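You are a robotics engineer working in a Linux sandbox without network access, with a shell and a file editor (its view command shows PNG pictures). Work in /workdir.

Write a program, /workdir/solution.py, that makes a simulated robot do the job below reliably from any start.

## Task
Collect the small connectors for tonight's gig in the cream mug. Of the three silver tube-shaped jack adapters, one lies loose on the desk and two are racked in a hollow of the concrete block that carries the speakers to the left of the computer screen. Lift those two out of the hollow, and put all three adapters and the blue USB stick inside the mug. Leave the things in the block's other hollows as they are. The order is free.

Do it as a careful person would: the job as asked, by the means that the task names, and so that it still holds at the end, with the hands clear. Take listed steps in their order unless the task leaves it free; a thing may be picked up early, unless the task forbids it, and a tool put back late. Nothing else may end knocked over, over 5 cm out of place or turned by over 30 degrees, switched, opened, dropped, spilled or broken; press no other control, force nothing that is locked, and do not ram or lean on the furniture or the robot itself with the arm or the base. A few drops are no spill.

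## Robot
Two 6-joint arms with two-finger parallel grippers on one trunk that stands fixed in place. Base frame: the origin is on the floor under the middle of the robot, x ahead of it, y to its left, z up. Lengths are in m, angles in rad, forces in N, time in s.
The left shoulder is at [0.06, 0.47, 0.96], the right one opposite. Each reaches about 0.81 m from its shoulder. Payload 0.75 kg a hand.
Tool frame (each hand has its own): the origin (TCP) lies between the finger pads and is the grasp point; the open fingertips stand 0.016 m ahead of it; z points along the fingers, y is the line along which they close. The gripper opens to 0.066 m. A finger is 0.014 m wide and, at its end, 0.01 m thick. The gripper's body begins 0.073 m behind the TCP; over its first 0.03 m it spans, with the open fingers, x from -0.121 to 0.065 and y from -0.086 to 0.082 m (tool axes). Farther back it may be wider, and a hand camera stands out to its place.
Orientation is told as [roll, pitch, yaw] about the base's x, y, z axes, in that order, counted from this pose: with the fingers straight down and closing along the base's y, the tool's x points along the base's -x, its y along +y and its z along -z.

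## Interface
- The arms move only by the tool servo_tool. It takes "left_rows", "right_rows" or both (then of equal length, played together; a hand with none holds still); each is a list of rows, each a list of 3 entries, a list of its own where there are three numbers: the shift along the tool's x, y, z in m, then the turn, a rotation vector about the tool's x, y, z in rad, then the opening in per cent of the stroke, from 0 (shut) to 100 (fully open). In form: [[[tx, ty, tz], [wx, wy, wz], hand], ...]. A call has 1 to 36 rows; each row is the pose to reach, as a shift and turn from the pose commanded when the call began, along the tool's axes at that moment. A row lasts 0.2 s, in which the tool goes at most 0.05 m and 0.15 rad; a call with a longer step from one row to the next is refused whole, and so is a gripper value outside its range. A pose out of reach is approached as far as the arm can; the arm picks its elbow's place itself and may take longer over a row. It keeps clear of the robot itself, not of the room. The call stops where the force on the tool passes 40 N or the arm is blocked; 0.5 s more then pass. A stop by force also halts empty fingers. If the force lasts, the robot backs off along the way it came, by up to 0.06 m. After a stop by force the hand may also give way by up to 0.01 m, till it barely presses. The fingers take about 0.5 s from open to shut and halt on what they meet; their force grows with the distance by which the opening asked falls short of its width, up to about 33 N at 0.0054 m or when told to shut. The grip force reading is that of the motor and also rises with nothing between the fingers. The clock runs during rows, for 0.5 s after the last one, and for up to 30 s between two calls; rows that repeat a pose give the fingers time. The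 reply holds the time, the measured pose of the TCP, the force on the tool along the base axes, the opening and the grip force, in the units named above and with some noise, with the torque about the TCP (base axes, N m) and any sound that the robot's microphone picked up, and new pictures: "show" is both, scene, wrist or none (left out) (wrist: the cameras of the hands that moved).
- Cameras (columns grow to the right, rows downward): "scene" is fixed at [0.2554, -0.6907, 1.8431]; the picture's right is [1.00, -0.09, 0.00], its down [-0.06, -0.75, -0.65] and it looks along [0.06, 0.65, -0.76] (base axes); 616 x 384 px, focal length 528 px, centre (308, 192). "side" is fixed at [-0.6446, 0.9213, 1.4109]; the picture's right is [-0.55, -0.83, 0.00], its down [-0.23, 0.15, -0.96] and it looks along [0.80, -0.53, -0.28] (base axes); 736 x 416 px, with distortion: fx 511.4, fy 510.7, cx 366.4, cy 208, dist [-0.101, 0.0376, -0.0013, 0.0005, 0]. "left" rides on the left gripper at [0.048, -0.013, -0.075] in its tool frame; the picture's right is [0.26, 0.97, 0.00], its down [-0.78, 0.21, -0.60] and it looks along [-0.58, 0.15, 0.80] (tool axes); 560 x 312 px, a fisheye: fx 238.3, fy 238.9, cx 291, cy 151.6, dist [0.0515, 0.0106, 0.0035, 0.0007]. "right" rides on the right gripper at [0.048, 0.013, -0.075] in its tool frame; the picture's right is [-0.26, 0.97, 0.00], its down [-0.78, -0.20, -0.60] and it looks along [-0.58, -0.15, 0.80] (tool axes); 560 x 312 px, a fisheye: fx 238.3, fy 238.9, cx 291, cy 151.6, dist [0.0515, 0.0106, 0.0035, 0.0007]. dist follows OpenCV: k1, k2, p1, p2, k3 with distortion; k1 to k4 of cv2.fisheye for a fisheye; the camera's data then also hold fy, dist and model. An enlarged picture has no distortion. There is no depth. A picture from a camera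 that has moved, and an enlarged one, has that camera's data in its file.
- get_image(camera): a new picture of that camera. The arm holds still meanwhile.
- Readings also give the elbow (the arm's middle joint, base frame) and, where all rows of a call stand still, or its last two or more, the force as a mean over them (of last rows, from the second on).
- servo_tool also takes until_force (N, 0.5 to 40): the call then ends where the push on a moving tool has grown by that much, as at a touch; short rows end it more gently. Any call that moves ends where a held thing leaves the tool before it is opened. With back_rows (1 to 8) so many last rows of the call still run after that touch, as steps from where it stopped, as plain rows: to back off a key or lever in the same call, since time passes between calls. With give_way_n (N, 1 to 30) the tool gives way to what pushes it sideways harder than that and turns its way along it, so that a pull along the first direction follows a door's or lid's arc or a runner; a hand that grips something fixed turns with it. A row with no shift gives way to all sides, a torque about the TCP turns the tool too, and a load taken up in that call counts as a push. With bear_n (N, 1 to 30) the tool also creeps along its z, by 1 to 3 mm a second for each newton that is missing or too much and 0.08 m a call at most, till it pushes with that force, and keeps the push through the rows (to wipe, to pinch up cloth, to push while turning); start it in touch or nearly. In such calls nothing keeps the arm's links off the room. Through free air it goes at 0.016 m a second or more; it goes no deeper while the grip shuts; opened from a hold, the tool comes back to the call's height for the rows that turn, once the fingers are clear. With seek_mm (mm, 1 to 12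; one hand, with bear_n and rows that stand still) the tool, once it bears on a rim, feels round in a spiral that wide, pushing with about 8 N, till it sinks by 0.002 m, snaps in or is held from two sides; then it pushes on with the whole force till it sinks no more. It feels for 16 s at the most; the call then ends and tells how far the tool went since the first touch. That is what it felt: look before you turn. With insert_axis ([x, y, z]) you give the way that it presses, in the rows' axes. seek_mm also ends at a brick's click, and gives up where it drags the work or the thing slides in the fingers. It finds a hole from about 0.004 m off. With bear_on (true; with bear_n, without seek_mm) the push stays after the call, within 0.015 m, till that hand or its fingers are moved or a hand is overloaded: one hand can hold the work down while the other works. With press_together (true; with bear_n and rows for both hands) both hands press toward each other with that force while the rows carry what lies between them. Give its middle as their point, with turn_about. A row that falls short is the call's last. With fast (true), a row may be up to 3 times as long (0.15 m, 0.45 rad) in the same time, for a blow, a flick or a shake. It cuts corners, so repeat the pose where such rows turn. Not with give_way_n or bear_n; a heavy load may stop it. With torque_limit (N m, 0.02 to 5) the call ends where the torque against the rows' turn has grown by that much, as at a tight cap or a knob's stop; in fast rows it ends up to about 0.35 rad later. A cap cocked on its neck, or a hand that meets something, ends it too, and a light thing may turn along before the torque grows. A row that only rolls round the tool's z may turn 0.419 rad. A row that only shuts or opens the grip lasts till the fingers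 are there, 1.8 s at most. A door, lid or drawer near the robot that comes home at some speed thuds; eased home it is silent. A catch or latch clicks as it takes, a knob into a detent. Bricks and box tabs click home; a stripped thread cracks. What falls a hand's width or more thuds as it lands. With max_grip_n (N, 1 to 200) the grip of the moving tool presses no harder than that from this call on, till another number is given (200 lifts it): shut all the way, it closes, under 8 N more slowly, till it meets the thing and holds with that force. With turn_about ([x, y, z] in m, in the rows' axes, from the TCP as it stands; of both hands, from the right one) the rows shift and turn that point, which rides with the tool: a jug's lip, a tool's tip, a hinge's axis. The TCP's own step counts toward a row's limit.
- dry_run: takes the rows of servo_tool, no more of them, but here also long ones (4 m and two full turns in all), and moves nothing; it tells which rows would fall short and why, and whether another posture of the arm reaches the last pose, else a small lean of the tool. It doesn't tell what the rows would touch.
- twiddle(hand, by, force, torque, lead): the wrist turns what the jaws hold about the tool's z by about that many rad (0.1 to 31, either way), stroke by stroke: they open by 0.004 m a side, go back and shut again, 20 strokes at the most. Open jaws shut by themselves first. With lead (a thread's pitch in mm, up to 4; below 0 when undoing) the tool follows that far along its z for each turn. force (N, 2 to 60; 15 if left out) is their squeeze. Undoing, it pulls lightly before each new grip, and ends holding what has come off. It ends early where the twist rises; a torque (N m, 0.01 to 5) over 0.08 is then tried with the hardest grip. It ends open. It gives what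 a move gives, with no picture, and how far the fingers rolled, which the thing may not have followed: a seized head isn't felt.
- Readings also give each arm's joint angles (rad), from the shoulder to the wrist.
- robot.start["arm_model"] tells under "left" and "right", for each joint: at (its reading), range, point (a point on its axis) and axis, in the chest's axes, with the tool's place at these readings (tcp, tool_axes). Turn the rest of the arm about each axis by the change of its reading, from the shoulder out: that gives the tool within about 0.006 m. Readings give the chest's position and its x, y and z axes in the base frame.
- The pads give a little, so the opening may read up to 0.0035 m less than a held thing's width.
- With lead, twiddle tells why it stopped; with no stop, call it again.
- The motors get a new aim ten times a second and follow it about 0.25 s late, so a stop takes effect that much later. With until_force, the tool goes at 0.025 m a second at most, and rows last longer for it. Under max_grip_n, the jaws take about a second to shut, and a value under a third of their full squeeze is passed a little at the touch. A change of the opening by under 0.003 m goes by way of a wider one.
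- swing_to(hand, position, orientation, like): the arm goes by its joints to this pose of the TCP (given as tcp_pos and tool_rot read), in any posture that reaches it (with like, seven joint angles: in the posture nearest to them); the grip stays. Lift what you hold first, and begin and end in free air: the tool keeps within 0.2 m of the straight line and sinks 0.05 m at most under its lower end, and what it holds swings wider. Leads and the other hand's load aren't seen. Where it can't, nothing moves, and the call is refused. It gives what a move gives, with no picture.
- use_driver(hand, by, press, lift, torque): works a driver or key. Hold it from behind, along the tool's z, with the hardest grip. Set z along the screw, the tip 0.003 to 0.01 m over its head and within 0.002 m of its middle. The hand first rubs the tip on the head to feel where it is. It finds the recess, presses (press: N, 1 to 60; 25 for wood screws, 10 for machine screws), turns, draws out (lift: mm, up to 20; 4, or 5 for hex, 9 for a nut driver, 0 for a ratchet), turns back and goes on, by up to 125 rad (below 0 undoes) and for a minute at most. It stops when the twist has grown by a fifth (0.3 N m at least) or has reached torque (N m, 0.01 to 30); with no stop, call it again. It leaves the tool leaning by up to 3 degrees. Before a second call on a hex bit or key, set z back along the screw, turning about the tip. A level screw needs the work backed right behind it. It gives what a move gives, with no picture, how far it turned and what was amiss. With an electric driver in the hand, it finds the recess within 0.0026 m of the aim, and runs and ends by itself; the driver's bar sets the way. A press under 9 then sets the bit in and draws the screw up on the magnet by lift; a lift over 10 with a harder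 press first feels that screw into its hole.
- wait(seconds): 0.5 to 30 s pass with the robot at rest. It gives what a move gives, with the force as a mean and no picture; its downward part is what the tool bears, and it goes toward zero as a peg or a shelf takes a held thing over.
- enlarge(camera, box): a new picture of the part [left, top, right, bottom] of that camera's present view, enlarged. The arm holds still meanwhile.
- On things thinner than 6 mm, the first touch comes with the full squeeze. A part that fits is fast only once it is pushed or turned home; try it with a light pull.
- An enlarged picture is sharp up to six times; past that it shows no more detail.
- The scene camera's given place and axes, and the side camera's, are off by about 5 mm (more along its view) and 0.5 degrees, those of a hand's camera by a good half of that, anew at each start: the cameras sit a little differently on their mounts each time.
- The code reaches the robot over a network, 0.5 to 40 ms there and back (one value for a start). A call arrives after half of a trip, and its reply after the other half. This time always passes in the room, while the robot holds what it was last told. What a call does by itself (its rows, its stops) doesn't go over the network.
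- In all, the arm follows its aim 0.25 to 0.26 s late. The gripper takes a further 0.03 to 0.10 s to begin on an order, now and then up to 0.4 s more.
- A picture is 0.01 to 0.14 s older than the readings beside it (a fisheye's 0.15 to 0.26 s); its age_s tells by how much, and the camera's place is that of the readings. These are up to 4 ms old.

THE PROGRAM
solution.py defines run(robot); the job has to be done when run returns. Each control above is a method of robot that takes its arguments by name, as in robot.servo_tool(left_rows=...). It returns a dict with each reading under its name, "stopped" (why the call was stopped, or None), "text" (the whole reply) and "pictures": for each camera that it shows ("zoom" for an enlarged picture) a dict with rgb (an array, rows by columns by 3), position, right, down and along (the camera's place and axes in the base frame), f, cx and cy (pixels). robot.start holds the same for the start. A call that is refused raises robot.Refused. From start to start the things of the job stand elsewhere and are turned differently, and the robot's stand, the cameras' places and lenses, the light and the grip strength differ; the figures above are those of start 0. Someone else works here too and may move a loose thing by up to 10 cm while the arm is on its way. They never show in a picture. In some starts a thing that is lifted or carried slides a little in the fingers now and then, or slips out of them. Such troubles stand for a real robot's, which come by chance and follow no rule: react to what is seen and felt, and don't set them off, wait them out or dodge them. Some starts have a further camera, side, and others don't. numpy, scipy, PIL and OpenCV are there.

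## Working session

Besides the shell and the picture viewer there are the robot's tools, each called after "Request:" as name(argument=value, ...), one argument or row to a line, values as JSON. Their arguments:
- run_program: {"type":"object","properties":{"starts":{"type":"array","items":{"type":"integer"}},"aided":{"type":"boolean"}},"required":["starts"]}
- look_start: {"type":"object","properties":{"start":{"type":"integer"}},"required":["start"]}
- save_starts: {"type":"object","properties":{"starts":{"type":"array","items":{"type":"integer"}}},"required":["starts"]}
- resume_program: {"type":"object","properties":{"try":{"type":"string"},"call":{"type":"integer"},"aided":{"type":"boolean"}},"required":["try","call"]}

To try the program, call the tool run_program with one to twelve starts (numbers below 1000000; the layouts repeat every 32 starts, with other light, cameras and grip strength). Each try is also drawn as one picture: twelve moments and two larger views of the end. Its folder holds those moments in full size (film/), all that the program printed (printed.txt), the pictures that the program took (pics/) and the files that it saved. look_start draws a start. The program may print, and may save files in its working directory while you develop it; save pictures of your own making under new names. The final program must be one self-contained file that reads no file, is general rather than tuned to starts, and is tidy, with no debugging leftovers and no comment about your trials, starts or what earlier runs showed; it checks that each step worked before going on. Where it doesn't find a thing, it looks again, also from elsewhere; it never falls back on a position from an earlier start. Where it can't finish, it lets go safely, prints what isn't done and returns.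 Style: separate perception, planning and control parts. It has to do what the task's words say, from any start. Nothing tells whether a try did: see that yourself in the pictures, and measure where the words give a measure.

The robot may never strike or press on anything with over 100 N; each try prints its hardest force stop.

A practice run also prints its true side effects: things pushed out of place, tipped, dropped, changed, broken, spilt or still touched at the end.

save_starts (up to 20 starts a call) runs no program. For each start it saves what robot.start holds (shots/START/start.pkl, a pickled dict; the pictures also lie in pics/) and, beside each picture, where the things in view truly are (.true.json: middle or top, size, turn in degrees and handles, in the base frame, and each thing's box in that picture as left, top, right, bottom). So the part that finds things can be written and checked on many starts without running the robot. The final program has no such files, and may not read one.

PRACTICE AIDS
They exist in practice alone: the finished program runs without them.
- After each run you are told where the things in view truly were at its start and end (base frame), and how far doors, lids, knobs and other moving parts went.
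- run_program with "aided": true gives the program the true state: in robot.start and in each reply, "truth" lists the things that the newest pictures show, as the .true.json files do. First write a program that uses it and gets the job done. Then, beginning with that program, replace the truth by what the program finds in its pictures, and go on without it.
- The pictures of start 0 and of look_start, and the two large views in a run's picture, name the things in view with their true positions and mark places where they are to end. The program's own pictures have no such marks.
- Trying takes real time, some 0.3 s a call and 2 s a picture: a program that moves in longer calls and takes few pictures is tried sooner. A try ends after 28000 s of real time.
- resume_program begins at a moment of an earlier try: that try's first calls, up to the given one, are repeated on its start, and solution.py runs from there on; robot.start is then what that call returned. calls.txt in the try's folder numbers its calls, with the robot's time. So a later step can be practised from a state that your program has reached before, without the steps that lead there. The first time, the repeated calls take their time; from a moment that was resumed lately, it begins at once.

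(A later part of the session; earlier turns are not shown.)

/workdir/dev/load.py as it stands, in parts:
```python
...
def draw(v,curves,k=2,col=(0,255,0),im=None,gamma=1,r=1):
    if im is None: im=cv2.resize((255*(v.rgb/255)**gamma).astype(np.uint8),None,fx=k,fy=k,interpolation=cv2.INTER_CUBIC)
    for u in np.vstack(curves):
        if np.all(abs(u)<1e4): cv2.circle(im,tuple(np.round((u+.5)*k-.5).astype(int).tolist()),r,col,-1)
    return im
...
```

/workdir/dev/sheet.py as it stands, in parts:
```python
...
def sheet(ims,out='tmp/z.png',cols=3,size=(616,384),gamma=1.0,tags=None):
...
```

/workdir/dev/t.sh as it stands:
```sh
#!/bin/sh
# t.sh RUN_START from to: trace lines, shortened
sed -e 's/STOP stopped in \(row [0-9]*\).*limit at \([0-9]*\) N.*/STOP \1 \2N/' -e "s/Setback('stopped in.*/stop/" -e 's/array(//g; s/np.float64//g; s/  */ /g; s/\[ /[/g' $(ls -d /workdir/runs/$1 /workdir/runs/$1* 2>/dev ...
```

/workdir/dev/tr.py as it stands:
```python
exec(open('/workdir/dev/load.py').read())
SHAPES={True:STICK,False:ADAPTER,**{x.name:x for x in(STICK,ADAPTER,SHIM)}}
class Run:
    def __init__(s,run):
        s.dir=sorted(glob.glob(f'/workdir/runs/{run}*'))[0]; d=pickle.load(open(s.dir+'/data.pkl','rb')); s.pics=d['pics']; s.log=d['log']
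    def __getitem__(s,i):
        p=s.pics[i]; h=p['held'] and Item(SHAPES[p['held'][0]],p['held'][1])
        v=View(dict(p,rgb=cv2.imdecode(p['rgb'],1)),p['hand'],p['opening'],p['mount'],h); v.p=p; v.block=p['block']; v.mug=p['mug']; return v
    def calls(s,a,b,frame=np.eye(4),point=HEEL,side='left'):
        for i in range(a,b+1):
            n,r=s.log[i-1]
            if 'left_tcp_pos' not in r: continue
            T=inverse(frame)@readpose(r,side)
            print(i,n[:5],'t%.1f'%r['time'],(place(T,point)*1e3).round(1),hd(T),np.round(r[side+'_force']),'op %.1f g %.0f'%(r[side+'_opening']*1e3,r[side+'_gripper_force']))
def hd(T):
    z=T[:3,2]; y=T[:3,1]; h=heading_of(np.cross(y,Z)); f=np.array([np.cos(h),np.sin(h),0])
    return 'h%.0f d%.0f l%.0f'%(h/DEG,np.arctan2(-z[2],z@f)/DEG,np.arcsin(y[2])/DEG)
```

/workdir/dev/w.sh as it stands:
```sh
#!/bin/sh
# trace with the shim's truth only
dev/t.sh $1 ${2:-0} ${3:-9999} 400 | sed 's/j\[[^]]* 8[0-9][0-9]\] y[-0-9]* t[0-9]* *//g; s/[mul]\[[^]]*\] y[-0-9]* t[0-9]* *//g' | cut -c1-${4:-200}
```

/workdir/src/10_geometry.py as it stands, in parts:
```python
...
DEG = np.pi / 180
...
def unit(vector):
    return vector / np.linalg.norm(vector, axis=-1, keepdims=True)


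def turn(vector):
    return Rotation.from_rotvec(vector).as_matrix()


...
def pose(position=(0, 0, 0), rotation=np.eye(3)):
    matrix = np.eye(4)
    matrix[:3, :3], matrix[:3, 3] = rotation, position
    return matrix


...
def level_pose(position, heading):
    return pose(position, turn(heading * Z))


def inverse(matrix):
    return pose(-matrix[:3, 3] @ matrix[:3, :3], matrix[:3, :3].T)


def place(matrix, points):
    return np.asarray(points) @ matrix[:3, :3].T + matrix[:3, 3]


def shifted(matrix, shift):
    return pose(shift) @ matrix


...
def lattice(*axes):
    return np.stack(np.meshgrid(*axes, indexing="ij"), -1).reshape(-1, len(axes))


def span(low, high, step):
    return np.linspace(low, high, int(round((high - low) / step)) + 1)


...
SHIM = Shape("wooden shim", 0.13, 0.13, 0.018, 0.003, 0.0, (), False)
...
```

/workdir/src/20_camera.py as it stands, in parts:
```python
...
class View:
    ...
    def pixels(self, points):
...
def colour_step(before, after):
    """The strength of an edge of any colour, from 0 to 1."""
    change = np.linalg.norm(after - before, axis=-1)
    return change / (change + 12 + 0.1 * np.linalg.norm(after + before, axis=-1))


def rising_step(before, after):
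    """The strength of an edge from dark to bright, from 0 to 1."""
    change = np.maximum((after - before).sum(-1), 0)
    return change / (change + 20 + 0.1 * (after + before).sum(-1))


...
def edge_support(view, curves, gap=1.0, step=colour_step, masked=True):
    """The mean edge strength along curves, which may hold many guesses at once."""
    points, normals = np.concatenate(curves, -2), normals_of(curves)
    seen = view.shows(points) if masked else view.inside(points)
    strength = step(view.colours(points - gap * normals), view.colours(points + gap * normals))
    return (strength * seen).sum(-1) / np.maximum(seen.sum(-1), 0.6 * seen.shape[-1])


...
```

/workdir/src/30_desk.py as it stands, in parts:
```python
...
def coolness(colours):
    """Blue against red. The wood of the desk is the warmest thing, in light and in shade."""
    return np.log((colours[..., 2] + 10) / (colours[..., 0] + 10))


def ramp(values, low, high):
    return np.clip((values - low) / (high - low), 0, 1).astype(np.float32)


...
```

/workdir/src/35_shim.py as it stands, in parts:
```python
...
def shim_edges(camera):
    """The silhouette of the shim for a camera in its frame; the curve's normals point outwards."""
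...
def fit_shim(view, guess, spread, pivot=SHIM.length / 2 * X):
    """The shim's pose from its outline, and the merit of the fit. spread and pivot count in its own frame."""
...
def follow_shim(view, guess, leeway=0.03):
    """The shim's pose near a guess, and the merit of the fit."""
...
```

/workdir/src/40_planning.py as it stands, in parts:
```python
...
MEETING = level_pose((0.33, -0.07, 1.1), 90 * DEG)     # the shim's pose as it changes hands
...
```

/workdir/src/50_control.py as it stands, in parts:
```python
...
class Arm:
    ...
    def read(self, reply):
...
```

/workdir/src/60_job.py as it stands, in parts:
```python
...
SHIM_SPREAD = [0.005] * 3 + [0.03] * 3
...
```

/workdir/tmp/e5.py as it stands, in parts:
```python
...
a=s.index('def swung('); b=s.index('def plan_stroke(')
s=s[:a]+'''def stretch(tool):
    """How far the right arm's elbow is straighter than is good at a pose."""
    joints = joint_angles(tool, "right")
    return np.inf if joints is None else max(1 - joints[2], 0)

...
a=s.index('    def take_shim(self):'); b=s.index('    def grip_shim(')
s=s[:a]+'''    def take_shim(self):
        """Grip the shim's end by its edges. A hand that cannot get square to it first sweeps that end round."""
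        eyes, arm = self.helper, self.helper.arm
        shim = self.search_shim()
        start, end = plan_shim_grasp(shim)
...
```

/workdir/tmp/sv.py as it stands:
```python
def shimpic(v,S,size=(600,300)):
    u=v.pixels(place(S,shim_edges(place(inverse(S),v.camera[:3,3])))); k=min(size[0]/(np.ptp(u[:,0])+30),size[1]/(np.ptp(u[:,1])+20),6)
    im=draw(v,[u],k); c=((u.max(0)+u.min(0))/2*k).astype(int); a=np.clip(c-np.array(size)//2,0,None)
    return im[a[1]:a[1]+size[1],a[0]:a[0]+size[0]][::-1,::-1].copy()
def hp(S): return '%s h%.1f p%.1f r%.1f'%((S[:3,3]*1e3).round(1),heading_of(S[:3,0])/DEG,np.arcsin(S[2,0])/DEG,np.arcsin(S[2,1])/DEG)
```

```bash
cd /workdir; for s in 0 1 9; do echo == $s; dev/w.sh 055_start$s 20 999 170| sed 's/j\[[^]]*\] y[-0-9]* t[0-9]* *//g' | head -48; done
```

```text
== 0
26 find_barrel_faces p10 0.73[1.7 19.5 6.6] 0.70[5.6 -19.7 7. ] 0.31[116.5 -3.1 6. ] 2.7s
30 take_shim
33 find_shim p11 [647.7 -284.2 971.7] h79.8 p-3.5 r1.0 0.99 1.4s
33 plan_shim_grasp p11 [('h-14 d40 l0', [26.9, 0. , -1.5]), (0.02)), ('h-8 d40 l0', [23.1, 15. , -1.5]), (0.01))] 0.0s
36 sight_shim p13 [633.7 -273.5 956. ] h78.2 p-5.4 r0.8 | in hand [-87.8 9. 89.7 -0.2 -1.8 -12.3]
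46 touch_down p14 962.9 F [7. -0. 10.]
47 truth p15 w[645 -215 973] y-104 t0 op 49.8 [639.4 -245.5 963.3] [6.1, -1.1, 9.6]
53 touch_down p15 961.8 F [9. -1. 11.]
54 truth p16 w[640 -213 973] y-109 t0 op 25.1 [620.8 -244.4 961.9] [7.8, -1.0, 10.6]
55 grip_shim p16 op 17.0 w[639 -213 974] y-109 t1 
57 pass_shim
64 sight_shim p18 [318.2 -64.5 1111.7] h89.9 p-1.8 r-0.2 | in hand [65.2 -12.6 -9.8 -0.2 -1.6 0.4]
68 sight_shim p20 [318.3 -73.5 1112.1] h89.1 p0.4 r-0.1 | in hand [44.3 0.7 -1.7 0.2 2.1 0.8]
72 sight_shim p22 [319.6 -86. 1109.8] h88.5 p3.6 r-0.5 | in hand [12.7 1.2 0.7 0.5 3.1 0.6]
75 grip_shim p22 op 16.7 w[330 -12 1113] y-89 t5
77 truth p23 w[330 -12 1113] y-89 t5 op 50.0 [328.4 -48.7 1097.1] [-0.8, -1.0, -2.0]
78 pull_forward
78 look_into_hollow
90 find_barrel_faces p30 0.62[6.4 -19.5 6.5] 0.60[1.2 19.7 7. ] 0.29[28.9 20.5 5.9] w[495 209 1042] y28 t19 2.8s
90 plan_barrel_grasp p30 h0 d18 l0 heel [18.4 -18.5 3.8] op 20 gap 2.8 0.6s
90 pass_shim
99 EXC in sight_shim Setback('the shim is not where it was')
100 pass_shim
107 EXC in sight_shim Setback('the shim is not where it was')
108 pass_shim
116 EXC in sight_shim Setback('the shim is not where it was')
117 pass_shim
125 EXC in sight_shim Setback('the shim is not where it was')
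126 pass_shim
134 EXC in sight_shim Setback('the shim is not where it was')
== 1
29 find_barrel_faces p11 0.73[3.3 19.7 6.6] 0.69[7. -19.5 6.5] 0.25[22.6 -11.7 7. ] 2.8s
32 take_shim
36 find_shim p12 [740.3 -277.7 972.5] h80.4 p1.5 r2.7 0.94 1.4s
36 plan_shim_grasp p12 [('h-46 d40 l0', [38.1, 0. , -1.5]), (0.47)), ('h-36 d40 l0', [42.6, 63.5, -1.5]), 0)] 0.0s
39 sight_shim p14 [735.3 -279.4 977.2] h77.8 p0.3 r0.8 | in hand [-37.9 66.5 71.6 2.1 -0.2 -43.3]
44 STOP row 4 40N
45 EXC in touch_down stop
47 take_shim
50 find_shim p16 [741.2 -277.7 972. ] h80.3 p1.7 r2.5 0.90 1.0s
50 plan_shim_grasp p16 [('h-46 d40 l0', [38.1, 0. , -1.5]), (0.46)), ('h-34 d40 l0', [40.5, 60.4, -1.5]), (0.02))] 0.0s
53 sight_shim p18 [736.1 -279.3 976.5] h77.9 p0.4 r0.5 | in hand [-37.2 66.6 74.5 2.2 -0.4 -43.6]
62 STOP row 4 40N
63 EXC in touch_down stop
65 take_shim
69 find_shim p20 [741.1 -277.7 971.8] h80.7 p2.0 r2.6 0.96 1.3s
69 plan_shim_grasp p20 [('h-46 d40 l0', [38.1, 0. , -1.5]), (0.47)), ('h-34 d40 l0', [40.5, 60.4, -1.5]), (0.02))] 0.0s
72 sight_shim p22 [738. -278.8 975.5] h78.4 p0.8 r0.0 | in hand [-36.7 68.9 75.5 2.8 -0.1 -43.1]
78 STOP row 5 40N
79 EXC in touch_down stop
81 take_shim
84 find_shim p24 [749.7 -278.5 964.5] h84.5 p5.2 r0.9 0.93 1.4s
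84 plan_shim_grasp p24 [('h-48 d40 l0', [38.8, 0. , -1.5]), (0.43)), ('h-36 d40 l0', [42.6, 63.5, -1.5]), 0)] 0.0s
87 sight_shim p26 [737.8 -279. 975.8] h77.9 p0.5 r-0.2 | in hand [-44.1 59.8 65.2 2.9 -4. -41.4]
96 STOP row 4 40N
97 EXC in touch_down stop
99 take_shim
102 find_shim p28 [740.7 -277.9 972.2] h80.4 p1.5 r2.6 0.95 1.4s
102 plan_shim_grasp p28 [('h-46 d40 l0', [38.1, 0. , -1.5]), (0.47)), ('h-36 d40 l0', [42.6, 63.5, -1.5]), 0)] 0.0s
105 sight_shim p30 [735.5 -279.4 976.9] h77.8 p0.3 r0.7 | in hand [-38.3 66.9 73.4 2.1 -0.4 -43.4]
115 STOP row 5 40N
116 EXC in touch_down stop
== 9
26 find_barrel_faces p10 0.71[1.6 19.4 6.8] 0.67[7.2 -19.7 6.7] 0.31[121.4 -3. 6.4] 2.8s
29 take_shim
33 find_shim p11 [751.3 -220.8 973.2] h83.6 p-1.4 r-0.2 1.00 1.4s
33 EXC in take_shim Setback('the shim is out of reach')
33 take_shim
36 find_shim p12 [751. -220.6 974. ] h83.8 p-1.5 r-0.9 0.96 1.4s
36 EXC in take_shim Setback('the shim is out of reach')
36 take_shim
39 find_shim p13 [750.5 -220.8 973.9] h83.5 p-1.5 r-0.9 0.99 1.4s
39 EXC in take_shim Setback('the shim is out of reach')
39 take_shim
42 find_shim p14 [729.2 -223. 988.8] h76.6 p-6.3 r0.5 0.93 1.4s
42 EXC in take_shim Setback('the shim is out of reach')
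42 take_shim
45 find_shim p15 [750.6 -221.1 974. ] h83.9 p-1.3 r-0.9 0.99 0.9s
45 EXC in take_shim Setback('the shim is out of reach')
```

```bash
cd /workdir; cat > tmp/a.py <<'EOF'
exec(open('dev/tr.py').read()); exec(open('tmp/sv.py').read())
R=Run('055_start0'); ims=[]
print([(i,p['call'],p['side']) for i,p in enumerate(R.pics)][28:])
for i in (31,33,35):
    v=R[i]; S,m=follow_shim(v,MEETING,0.036); print(i,hp(S),m,[t for t in v.p['truth'] if t['name']=='wooden shim'][0]['centre'])
    ims.append(draw(v,[v.pixels(place(S,shim_edges(place(inverse(S),v.camera[:3,3]))))],2)[::-1,::-1].copy())
    v=R[i+1]; S,m=fit_shim(v,S,SHIM_SPREAD); print(i+1,hp(S),m)
    ims.append(draw(v,[v.pixels(place(S,shim_edges(place(inverse(S),v.camera[:3,3]))))],1)[::-1,::-1].copy())
sheet(ims[:4],cols=2,size=(800,450))
EOF
python3 tmp/a.py
```

```text
[(28, 87, 'left'), (29, 89, 'left'), (30, 90, 'left'), (31, 98, 'right'), (32, 99, 'right'), (33, 106, 'right'), (34, 107, 'right'), (35, 115, 'right'), (36, 116, 'right'), (37, 124, 'right'), (38, 125, 'right'), (39, 133, 'right'), (40, 134, 'right')]
31 [ 327.3  -75.7 1093.6] h84.1 p-3.8 r-0.5 0.422791767477111 [0.34, 0.003, 1.1]
32 [ 326.9  -75.1 1093.4] h83.7 p-3.8 r-0.8 0.36038990884939714
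33 [ 326.7  -52.6 1088. ] h84.5 p-5.8 r-0.5 0.447951189821171 [0.336, 0.003, 1.098]
34 [ 327.3  -52.6 1087.6] h84.6 p-5.6 r-0.6 0.33795036466546724
35 [ 325.6  -57.  1085.4] h83.3 p-4.2 r-0.6 0.45842608895414816 [0.338, 0.003, 1.098]
36 [ 326.1  -59.3 1083.4] h83.5 p-3.0 r-0.6 0.3369954806050629
```

View /workdir/tmp/z.png

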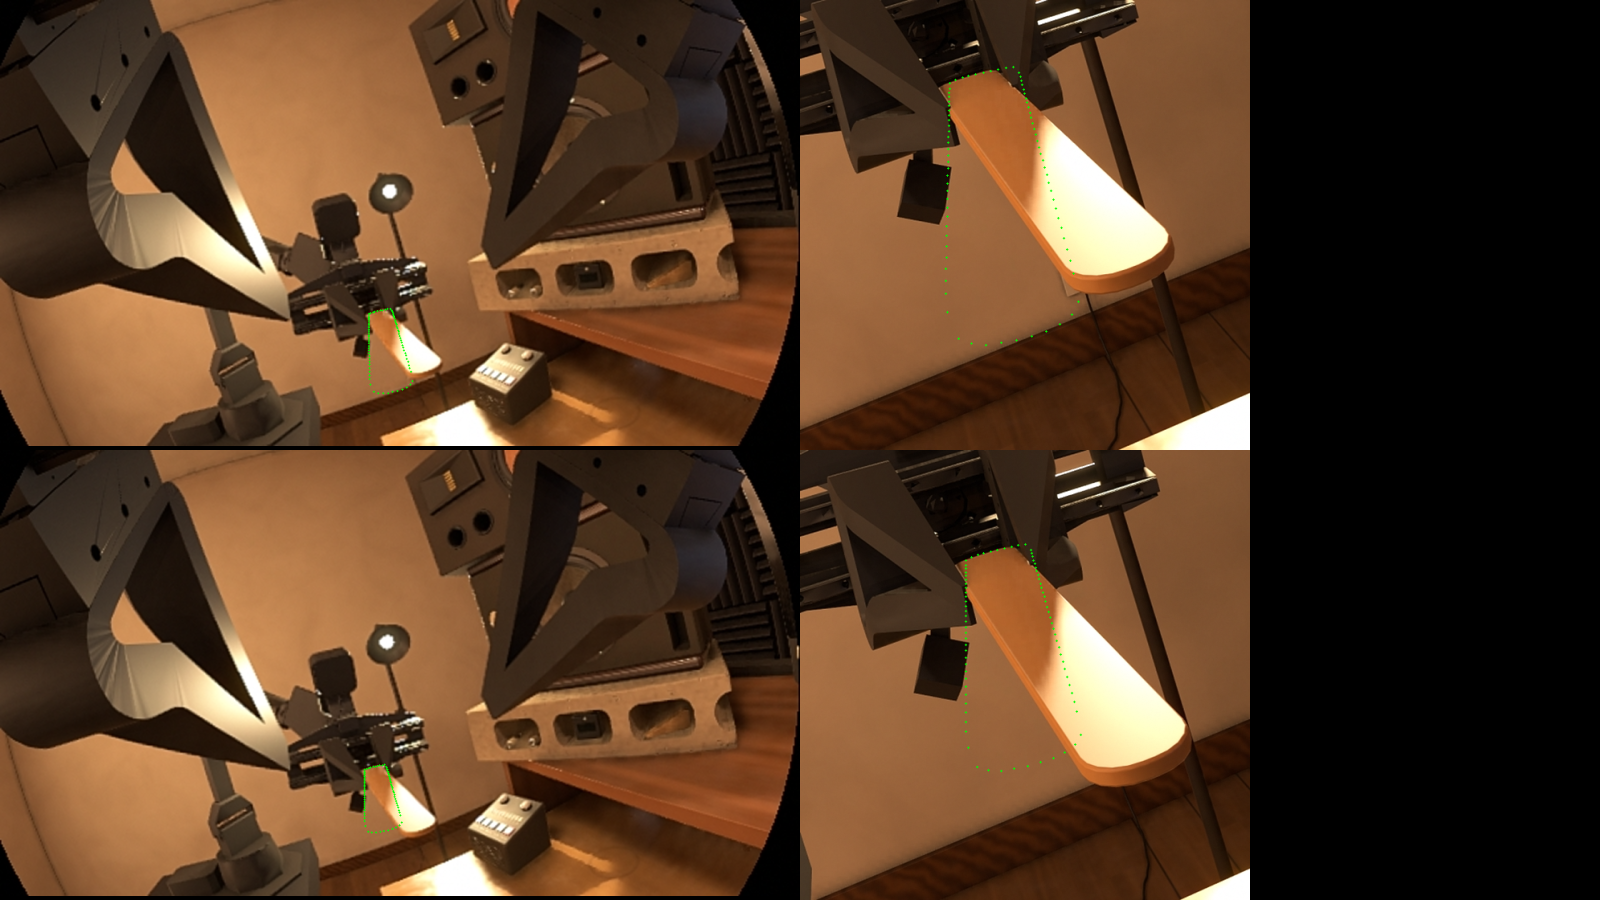

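```bash
cd /workdir; cat > tmp/a.py <<'EOF'
exec(open('dev/tr.py').read()); exec(open('tmp/sv.py').read())
orange=orange_step
def glare_step(i,o):
    return np.maximum(orange(i,o), rising_step(o,i)*ramp(i[...,0],200,240))
def glare2(i,o):
    change=np.maximum((i-o)@[1,0,-1],0)+np.maximum(i[...,0]-o[...,0],0)*.5
    return change/(change+8+.1*i[...,0])
def half(i,o): return np.maximum(orange(i,o),0.8*colour_step(i,o))
M=dict(orange=orange,glare=glare_step,glare2=glare2,half=half,colour=colour_step)
for run,ix,z in (('051',None,1.05),('054',None,1.1),('055_start0',None,1.1)):
    R=Run(run); ix=[i for i,p in enumerate(R.pics) if p['tag']=='pass_shim' and i+1<len(R.pics) and p.get('model') and not R.pics[i+1].get('model')]
    for i in ix:
        v=R[i]; w=R[i+1]; side=v.p['side']; v.held=w.held=None
        t=[t for t in v.p['truth'] if t['name']=='wooden shim']
        print(run,i,side)
        G=level_pose((.33,-.07,z),90*DEG)
        for n,f in M.items():
            orange_step=f
            S,m=follow_shim(v,G,.036); S2,m2=fit_shim(w,S,SHIM_SPREAD); print('   %-7s %.2f %.2f'%(n,m,m2),hp(S2))
EOF
python3 tmp/a.py
```

```text
051 8 left
   orange  0.68 0.63 [ 326.3  -87.2 1052.4] h90.3 p-4.1 r-0.1
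   glare   0.69 0.69 [ 325.9  -69.2 1050.4] h90.0 p-3.6 r-0.3
   glare2  0.77 0.78 [ 361.   -90.4 1037.5] h96.6 p-6.6 r0.4
   half    0.80 0.96 [ 323.8  -85.9 1047.7] h87.2 p1.8 r-0.4
   colour  0.77 0.78 [ 361.1  -91.1 1037.6] h96.6 p-6.6 r0.5
051 10 left
   orange  0.71 0.72 [ 325.7  -80.8 1052.4] h87.8 p-1.1 r-0.1
   glare   0.74 0.82 [ 324.9  -85.5 1049.4] h87.3 p1.6 r-0.4
   glare2  0.75 0.71 [ 325.9  -70.3 1051.8] h88.2 p-3.8 r-0.5
   half    0.90 0.98 [ 324.8  -85.5 1048.8] h87.2 p1.8 r-0.6
   colour  0.91 0.97 [ 324.9  -89.7 1049.9] h87.4 p1.2 r-0.7
051 12 left
   orange  0.64 0.68 [ 325.3  -88.3 1047.3] h87.2 p1.9 r0.1
   glare   0.62 0.79 [ 325.9  -75.5 1047.7] h87.1 p1.9 r-0.1
   glare2  0.63 0.77 [ 325.9  -75.5 1047.7] h87.1 p1.9 r-0.0
   half    0.86 0.97 [ 325.5  -84.8 1047.6] h87.2 p1.7 r-0.6
   colour  0.79 0.50 [ 359.5 -100.8 1034.8] h96.6 p-6.1 r0.4
054 1 right
   orange  0.75 0.94 [ 336.2  -56.2 1080.9] h93.4 p7.8 r0.1
   glare   0.75 0.95 [ 336.2  -56.2 1080.9] h93.4 p7.9 r0.1
   glare2  0.76 0.96 [ 336.3  -55.2 1080.3] h93.4 p8.1 r-0.1
   half    0.74 0.67 [ 327.4  -43.6 1105.2] h88.9 p-4.3 r-0.3
   colour  0.62 0.17 [ 344.1  -64.5 1136.6] h80.5 p-5.4 r-0.5
054 3 right
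   orange  0.90 0.88 [ 332.9  -48.8 1085.2] h93.8 p7.7 r-0.4
   glare   0.93 0.88 [ 332.9  -48.7 1085.2] h93.8 p7.7 r-0.2
   glare2  0.97 0.93 [ 332.9  -49.6 1085.4] h93.6 p7.7 r-0.7
   half    0.97 0.95 [ 333.3  -51.4 1083.5] h93.8 p8.5 r-0.7
   colour  0.57 0.42 [ 293.6  -52.1 1097.2] h89.3 p-8.1 r0.6
054 5 right
   orange  0.88 0.00 [ 309.4  -86.2 1097.8] h98.1 p-0.1 r0.0
   glare   0.88 0.00 [ 309.4  -86.2 1097.8] h98.1 p-0.1 r0.0
   glare2  0.90 0.00 [ 309.4  -86.5 1097.4] h98.2 p0.1 r0.1
   half    0.47 0.48 [ 294.5  -66.4 1096.2] h84.6 p-6.7 r-0.0
   colour  0.80 0.88 [ 313.2  -79.7 1096.7] h89.3 p-6.5 r0.1
055_start0 17 left
   orange  0.78 0.61 [ 318.2  -64.5 1111.7] h89.9 p-1.8 r-0.2
   glare   0.78 0.61 [ 318.2  -64.5 1111.7] h89.9 p-1.8 r-0.2
   glare2  0.75 0.63 [ 318.2  -64.6 1111.7] h89.9 p-1.8 r-0.2
   half    0.80 0.99 [ 316.6  -80.9 1106.3] h88.5 p4.0 r-0.4
   colour  0.79 0.05 [ 367.5  -76.  1072.5] h100.3 p-4.0 r1.1
055_start0 19 left
   orange  0.73 0.80 [ 317.9  -82.1 1109.3] h88.6 p3.8 r-0.2
   glare   0.72 0.80 [ 317.9  -82.1 1109.3] h88.6 p3.8 r-0.1
   glare2  0.70 0.79 [ 318.2  -79.5 1111. ] h88.9 p2.3 r-0.3
   half    0.88 0.94 [ 317.7  -82.8 1108.6] h88.5 p4.3 r-0.2
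   colour  0.78 0.00 [ 329.1  -64.  1077. ] h94.0 p-5.4 r0.9
055_start0 21 left
   orange  0.68 0.69 [ 319.5  -86.3 1109.3] h88.5 p4.0 r-0.2
   glare   0.67 0.69 [ 319.5  -86.4 1109.2] h88.4 p4.0 r-0.0
   glare2  0.46 0.44 [ 371.2  -78.3 1123.3] h93.2 p-4.9 r0.1
   half    0.88 0.93 [ 319.4  -83.6 1108.7] h88.3 p4.5 r-0.3
   colour  0.44 0.00 [ 356.7  -54.  1063.4] h98.8 p-0.0 r0.4
055_start0 31 right
   orange  0.42 0.36 [ 326.9  -75.1 1093.4] h83.7 p-3.8 r-0.8
   glare   0.79 0.92 [ 346.6  -52.9 1086.1] h93.8 p-3.9 r0.7
   glare2  0.79 0.92 [ 346.7  -53.7 1086. ] h93.9 p-3.7 r0.7
   half    0.79 0.95 [ 346.5  -53.1 1086.3] h93.8 p-3.9 r0.8
   colour  0.71 0.63 [ 343.3  -64.1 1092.4] h92.8 p-5.1 r0.7
055_start0 33 right
   orange  0.45 0.34 [ 327.3  -52.6 1087.6] h84.6 p-5.6 r-0.6
   glare   0.82 0.93 [ 343.8  -53.2 1083.6] h93.8 p-3.8 r0.6
   glare2  0.80 0.94 [ 344.6  -56.2 1082.3] h94.3 p-2.9 r0.1
   half    0.79 0.95 [ 343.8  -53.7 1083.9] h93.9 p-3.9 r0.7
   colour  0.77 0.94 [ 343.8  -53.8 1083.9] h93.9 p-3.9 r0.7
055_start0 35 right
   orange  0.46 0.34 [ 326.1  -59.3 1083.4] h83.5 p-3.0 r-0.6
   glare   0.76 0.92 [ 345.7  -52.3 1083.6] h94.1 p-4.2 r0.9
   glare2  0.79 0.94 [ 346.6  -55.6 1082.5] h94.6 p-3.2 r0.4
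   half    0.76 0.95 [ 345.6  -52.4 1083.7] h94.1 p-4.2 r0.9
   colour  0.75 0.93 [ 345.7  -52.3 1083.7] h94.2 p-4.2 r0.9
055_start0 37 right
   orange  0.40 0.35 [ 326.2  -73.6 1091.8] h84.2 p-4.8 r-0.7
   glare   0.79 0.93 [ 344.6  -52.9 1082.6] h94.0 p-3.9 r0.7
   glare2  0.79 0.94 [ 345.5  -55.7 1081.2] h94.5 p-2.9 r0.1
   half    0.80 0.94 [ 344.7  -52.6 1082.4] h94.0 p-3.8 r0.7
   colour  0.76 0.93 [ 344.7  -52.7 1082.5] h94.0 p-3.8 r0.7
055_start0 39 right
   orange  0.45 0.32 [ 325.   -58.5 1083.1] h82.7 p-2.5 r-0.5
   glare   0.78 0.92 [ 345.1  -51.8 1083.8] h94.0 p-3.9 r0.6
   glare2  0.78 0.95 [ 346.   -54.9 1082.6] h94.4 p-3.0 r0.3
   half    0.78 0.95 [ 345.1  -51.8 1083.8] h94.0 p-3.9 r0.6
   colour  0.67 0.66 [ 341.1  -66.6 1092.2] h92.8 p-5.5 r0.4
```

```bash
cd /workdir; cat > tmp/a.py <<'EOF'
exec(open('dev/tr.py').read()); exec(open('tmp/sv.py').read())
orange=orange_step
def glare_step(i,o):
    return np.maximum(orange(i,o), rising_step(o,i)*ramp(i[...,0],200,240))
def half(i,o): return np.maximum(orange(i,o),0.8*colour_step(i,o))
def warm(i,o):
    c=np.maximum(coolness(o)-coolness(i),0); return np.maximum(glare_step(i,o),c/(c+.15))
def follow_shim(view, guess, leeway=0.03,n=8):
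    camera, middle = view.camera[:3, 3], place(guess, SHIM.length / 2 * X)
    edges, sight = shim_edges(place(inverse(guess), camera))[::2], unit(middle - camera)
    across = unit(np.cross(sight, guess[:3, 0]))
    shifts = lattice(span(-leeway, leeway, 0.002), span(-leeway, leeway, 0.002)) @ [across, np.cross(sight, across)]
    gap, trials = 0.0015 * view.focal[0] / np.linalg.norm(middle - camera), []
    for nearer, yaw, pitch in lattice((-leeway / 2, 0, leeway / 2), span(-8, 8, 4) * DEG, span(-12, 12, 4) * DEG):
        trial = pose(middle - nearer * sight, guess[:3, :3] @ turn((0, pitch, yaw))) @ pose(-SHIM.length / 2 * X)
        support = edge_support(view, [view.pixels(place(trial, edges) + shifts[:, None])], gap, orange_step)
        trials.append((support.max(), shifted(trial, shifts[support.argmax()])))
    trials.sort(key=lambda pair: -pair[0])
    return max((fit_shim(view, trial, [0.01] * 3 + [0.04, 0.07, 0.07]) for _, trial in trials[:n]), key=lambda fit: fit[1])
M=dict(half=half,warm=warm)
for run,ix,z in (('051',(8,10),1.05),('054',(1,3),1.1),('055_start0',(17,19,31,33,35),1.1)):
    R=Run(run)
    for i in ix:
        v=R[i]; w=R[i+1]; side=v.p['side']; v.held=w.held=None
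        print(run,i,side)
        G=level_pose((.33,-.07,z),90*DEG)
        for n,f in M.items():
            orange_step=f; t=time.time()
            S,m=follow_shim(v,G,.036); S2,m2=fit_shim(w,S,SHIM_SPREAD); print('   %-7s %.2f %.2f'%(n,m,m2),hp(S2),'%.1fs'%(time.time()-t))
EOF
python3 tmp/a.py
```

```text
051 8 left
   half    0.80 0.96 [ 323.8  -85.9 1047.7] h87.2 p1.8 r-0.4 3.9s
   warm    0.87 0.88 [ 325.2  -87.6 1051.9] h88.3 p-1.1 r-0.8 4.3s
051 10 left
   half    0.91 0.98 [ 324.7  -85.3 1048.7] h87.2 p1.8 r-0.6 3.6s
   warm    0.95 0.91 [ 325.3  -96.9 1051.7] h86.8 p2.4 r-0.6 3.8s
054 1 right
   half    0.76 0.99 [ 336.3  -55.  1080.2] h93.4 p8.1 r-0.2 3.5s
   warm    0.74 0.67 [ 336.9  -61.6 1078.5] h93.8 p9.6 r-0.1 3.7s
054 3 right
   half    0.98 0.95 [ 333.3  -51.5 1083.5] h93.9 p8.5 r-0.6 3.6s
   warm    0.87 0.97 [ 333.3  -51.3 1083.5] h93.9 p8.5 r-0.3 3.8s
055_start0 17 left
   half    0.81 0.99 [ 316.6  -80.8 1106.2] h88.5 p4.0 r-0.2 3.7s
   warm    0.90 1.00 [ 316.6  -94.2 1108.9] h88.4 p4.1 r-0.4 3.6s
055_start0 19 left
   half    0.90 0.96 [ 317.7  -82.7 1108.6] h88.5 p4.2 r-0.3 3.7s
   warm    0.91 0.97 [ 318.   -90.5 1110.2] h88.6 p4.1 r-0.2 3.7s
055_start0 31 right
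   half    0.81 0.00 [ 349.5  -44.3 1137.2] h80.3 p-10.7 r-0.7 3.5s
   warm    0.80 0.95 [ 347.   -58.3 1086.1] h94.2 p-3.2 r1.1 3.6s
055_start0 33 right
   half    0.80 0.95 [ 343.8  -53.4 1083.7] h93.9 p-3.8 r0.6 3.5s
   warm    0.79 0.96 [ 343.8  -53.7 1083.9] h93.8 p-3.9 r0.6 3.5s
055_start0 35 right
   half    0.79 0.00 [ 338.1  -40.2 1140. ] h80.7 p-10.3 r-0.7 3.4s
   warm    0.84 0.66 [ 335.9  -41.5 1095.9] h88.9 p-11.2 r1.3 3.7s
```

```bash
cd /workdir; python3 - <<'EOF'
s=open('tmp/a.py').read()
s=s.replace("M=dict(half=half,warm=warm)","""def like(i): return np.maximum(ramp(-coolness(i),.7,1.2),ramp(i[...,1],170,230))
def A(i,o): return colour_step(i,o)*like(i)
def Bm(i,o): return half(i,o)*(.3+.7*like(i))
def Cm(i,o): return np.maximum(warm(i,o)*0,colour_step(i,o))*ramp(np.maximum(like(i)-like(o),(i[...,0]-o[...,0])/100*like(i)),-.2,.2)
M=dict(A=A,B=Bm,C=Cm)""").replace("n=8","n=5").replace("print('   %-7s","print('   %-2s")
open('tmp/a.py','w').write(s)
EOF
python3 tmp/a.py
```

```text
051 8 left
   A  0.79 0.80 [ 325.6  -88.2 1052.9] h88.4 p-1.4 r-0.6 3.7s
   B  0.84 0.82 [ 325.9  -88.1 1053.1] h88.6 p-1.6 r-0.7 4.2s
   C  0.79 0.98 [ 323.8  -85.9 1047.7] h87.2 p1.8 r-0.2 5.0s
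051 10 left
   A  0.93 0.97 [ 325.5  -97.1 1051.8] h86.9 p2.4 r-0.8 3.4s
   B  0.90 0.97 [ 324.9  -90.  1050. ] h87.4 p1.2 r-0.7 3.4s
   C  0.91 1.00 [ 324.7  -86.3 1049. ] h87.2 p2.0 r-0.7 4.2s
054 1 right
   A  0.48 0.67 [ 337.1  -61.6 1078.4] h94.3 p9.6 r-0.1 3.2s
   B  0.68 0.94 [ 336.6  -53.6 1079.3] h93.7 p8.3 r0.1 3.4s
   C  0.84 0.15 [ 298.5  -74.8 1136.3] h99.1 p-12.1 r1.3 4.3s
054 3 right
   A  0.87 0.93 [ 333.3  -51.  1083.4] h93.9 p8.6 r-0.5 3.4s
   B  0.89 0.95 [ 333.3  -51.2 1083.5] h93.9 p8.5 r-0.2 3.5s
   C  0.86 0.95 [ 333.3  -50.4 1083.3] h93.9 p8.6 r-0.7 4.2s
055_start0 17 left
   A  0.79 0.98 [ 316.6  -90.5 1108.2] h88.6 p3.7 r-0.5 3.2s
   B  0.81 1.00 [ 316.5  -88.5 1107.8] h88.6 p3.5 r-0.3 3.5s
   C  0.80 0.74 [ 329.1  -90.9 1108. ] h94.6 p-11.0 r0.6 4.2s
055_start0 19 left
   A  0.87 0.91 [ 318.   -90.4 1110.2] h88.6 p4.0 r-0.2 3.3s
   B  0.87 0.97 [ 318.   -88.6 1109.9] h88.7 p3.8 r-0.2 3.5s
   C  0.90 0.96 [ 317.7  -84.7 1109. ] h88.4 p4.6 r-0.1 4.4s
055_start0 31 right
   A  0.58 0.87 [ 346.6  -52.7 1086. ] h93.9 p-3.8 r0.7 3.3s
   B  0.69 0.93 [ 346.6  -52.8 1086.1] h93.9 p-3.8 r0.7 3.5s
   C  0.78 0.59 [ 337.4  -46.5 1098.3] h89.1 p-10.2 r1.3 4.3s
055_start0 33 right
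   A  0.59 0.87 [ 343.8  -53.1 1083.5] h93.8 p-3.8 r0.6 3.3s
   B  0.70 0.93 [ 344.3  -58.5 1083.6] h94.1 p-3.2 r1.1 3.6s
   C  0.77 0.91 [ 343.8  -53.2 1083.6] h93.8 p-3.8 r0.6 4.2s
055_start0 35 right
   A  0.64 0.63 [ 345.4  -52.2 1083.6] h92.3 p-6.7 r0.6 3.4s
   B  0.68 0.89 [ 345.7  -52.3 1083.7] h94.2 p-4.2 r0.9 3.6s
   C  0.75 0.92 [ 345.7  -52.  1083.5] h94.2 p-4.1 r0.7 4.4s
```

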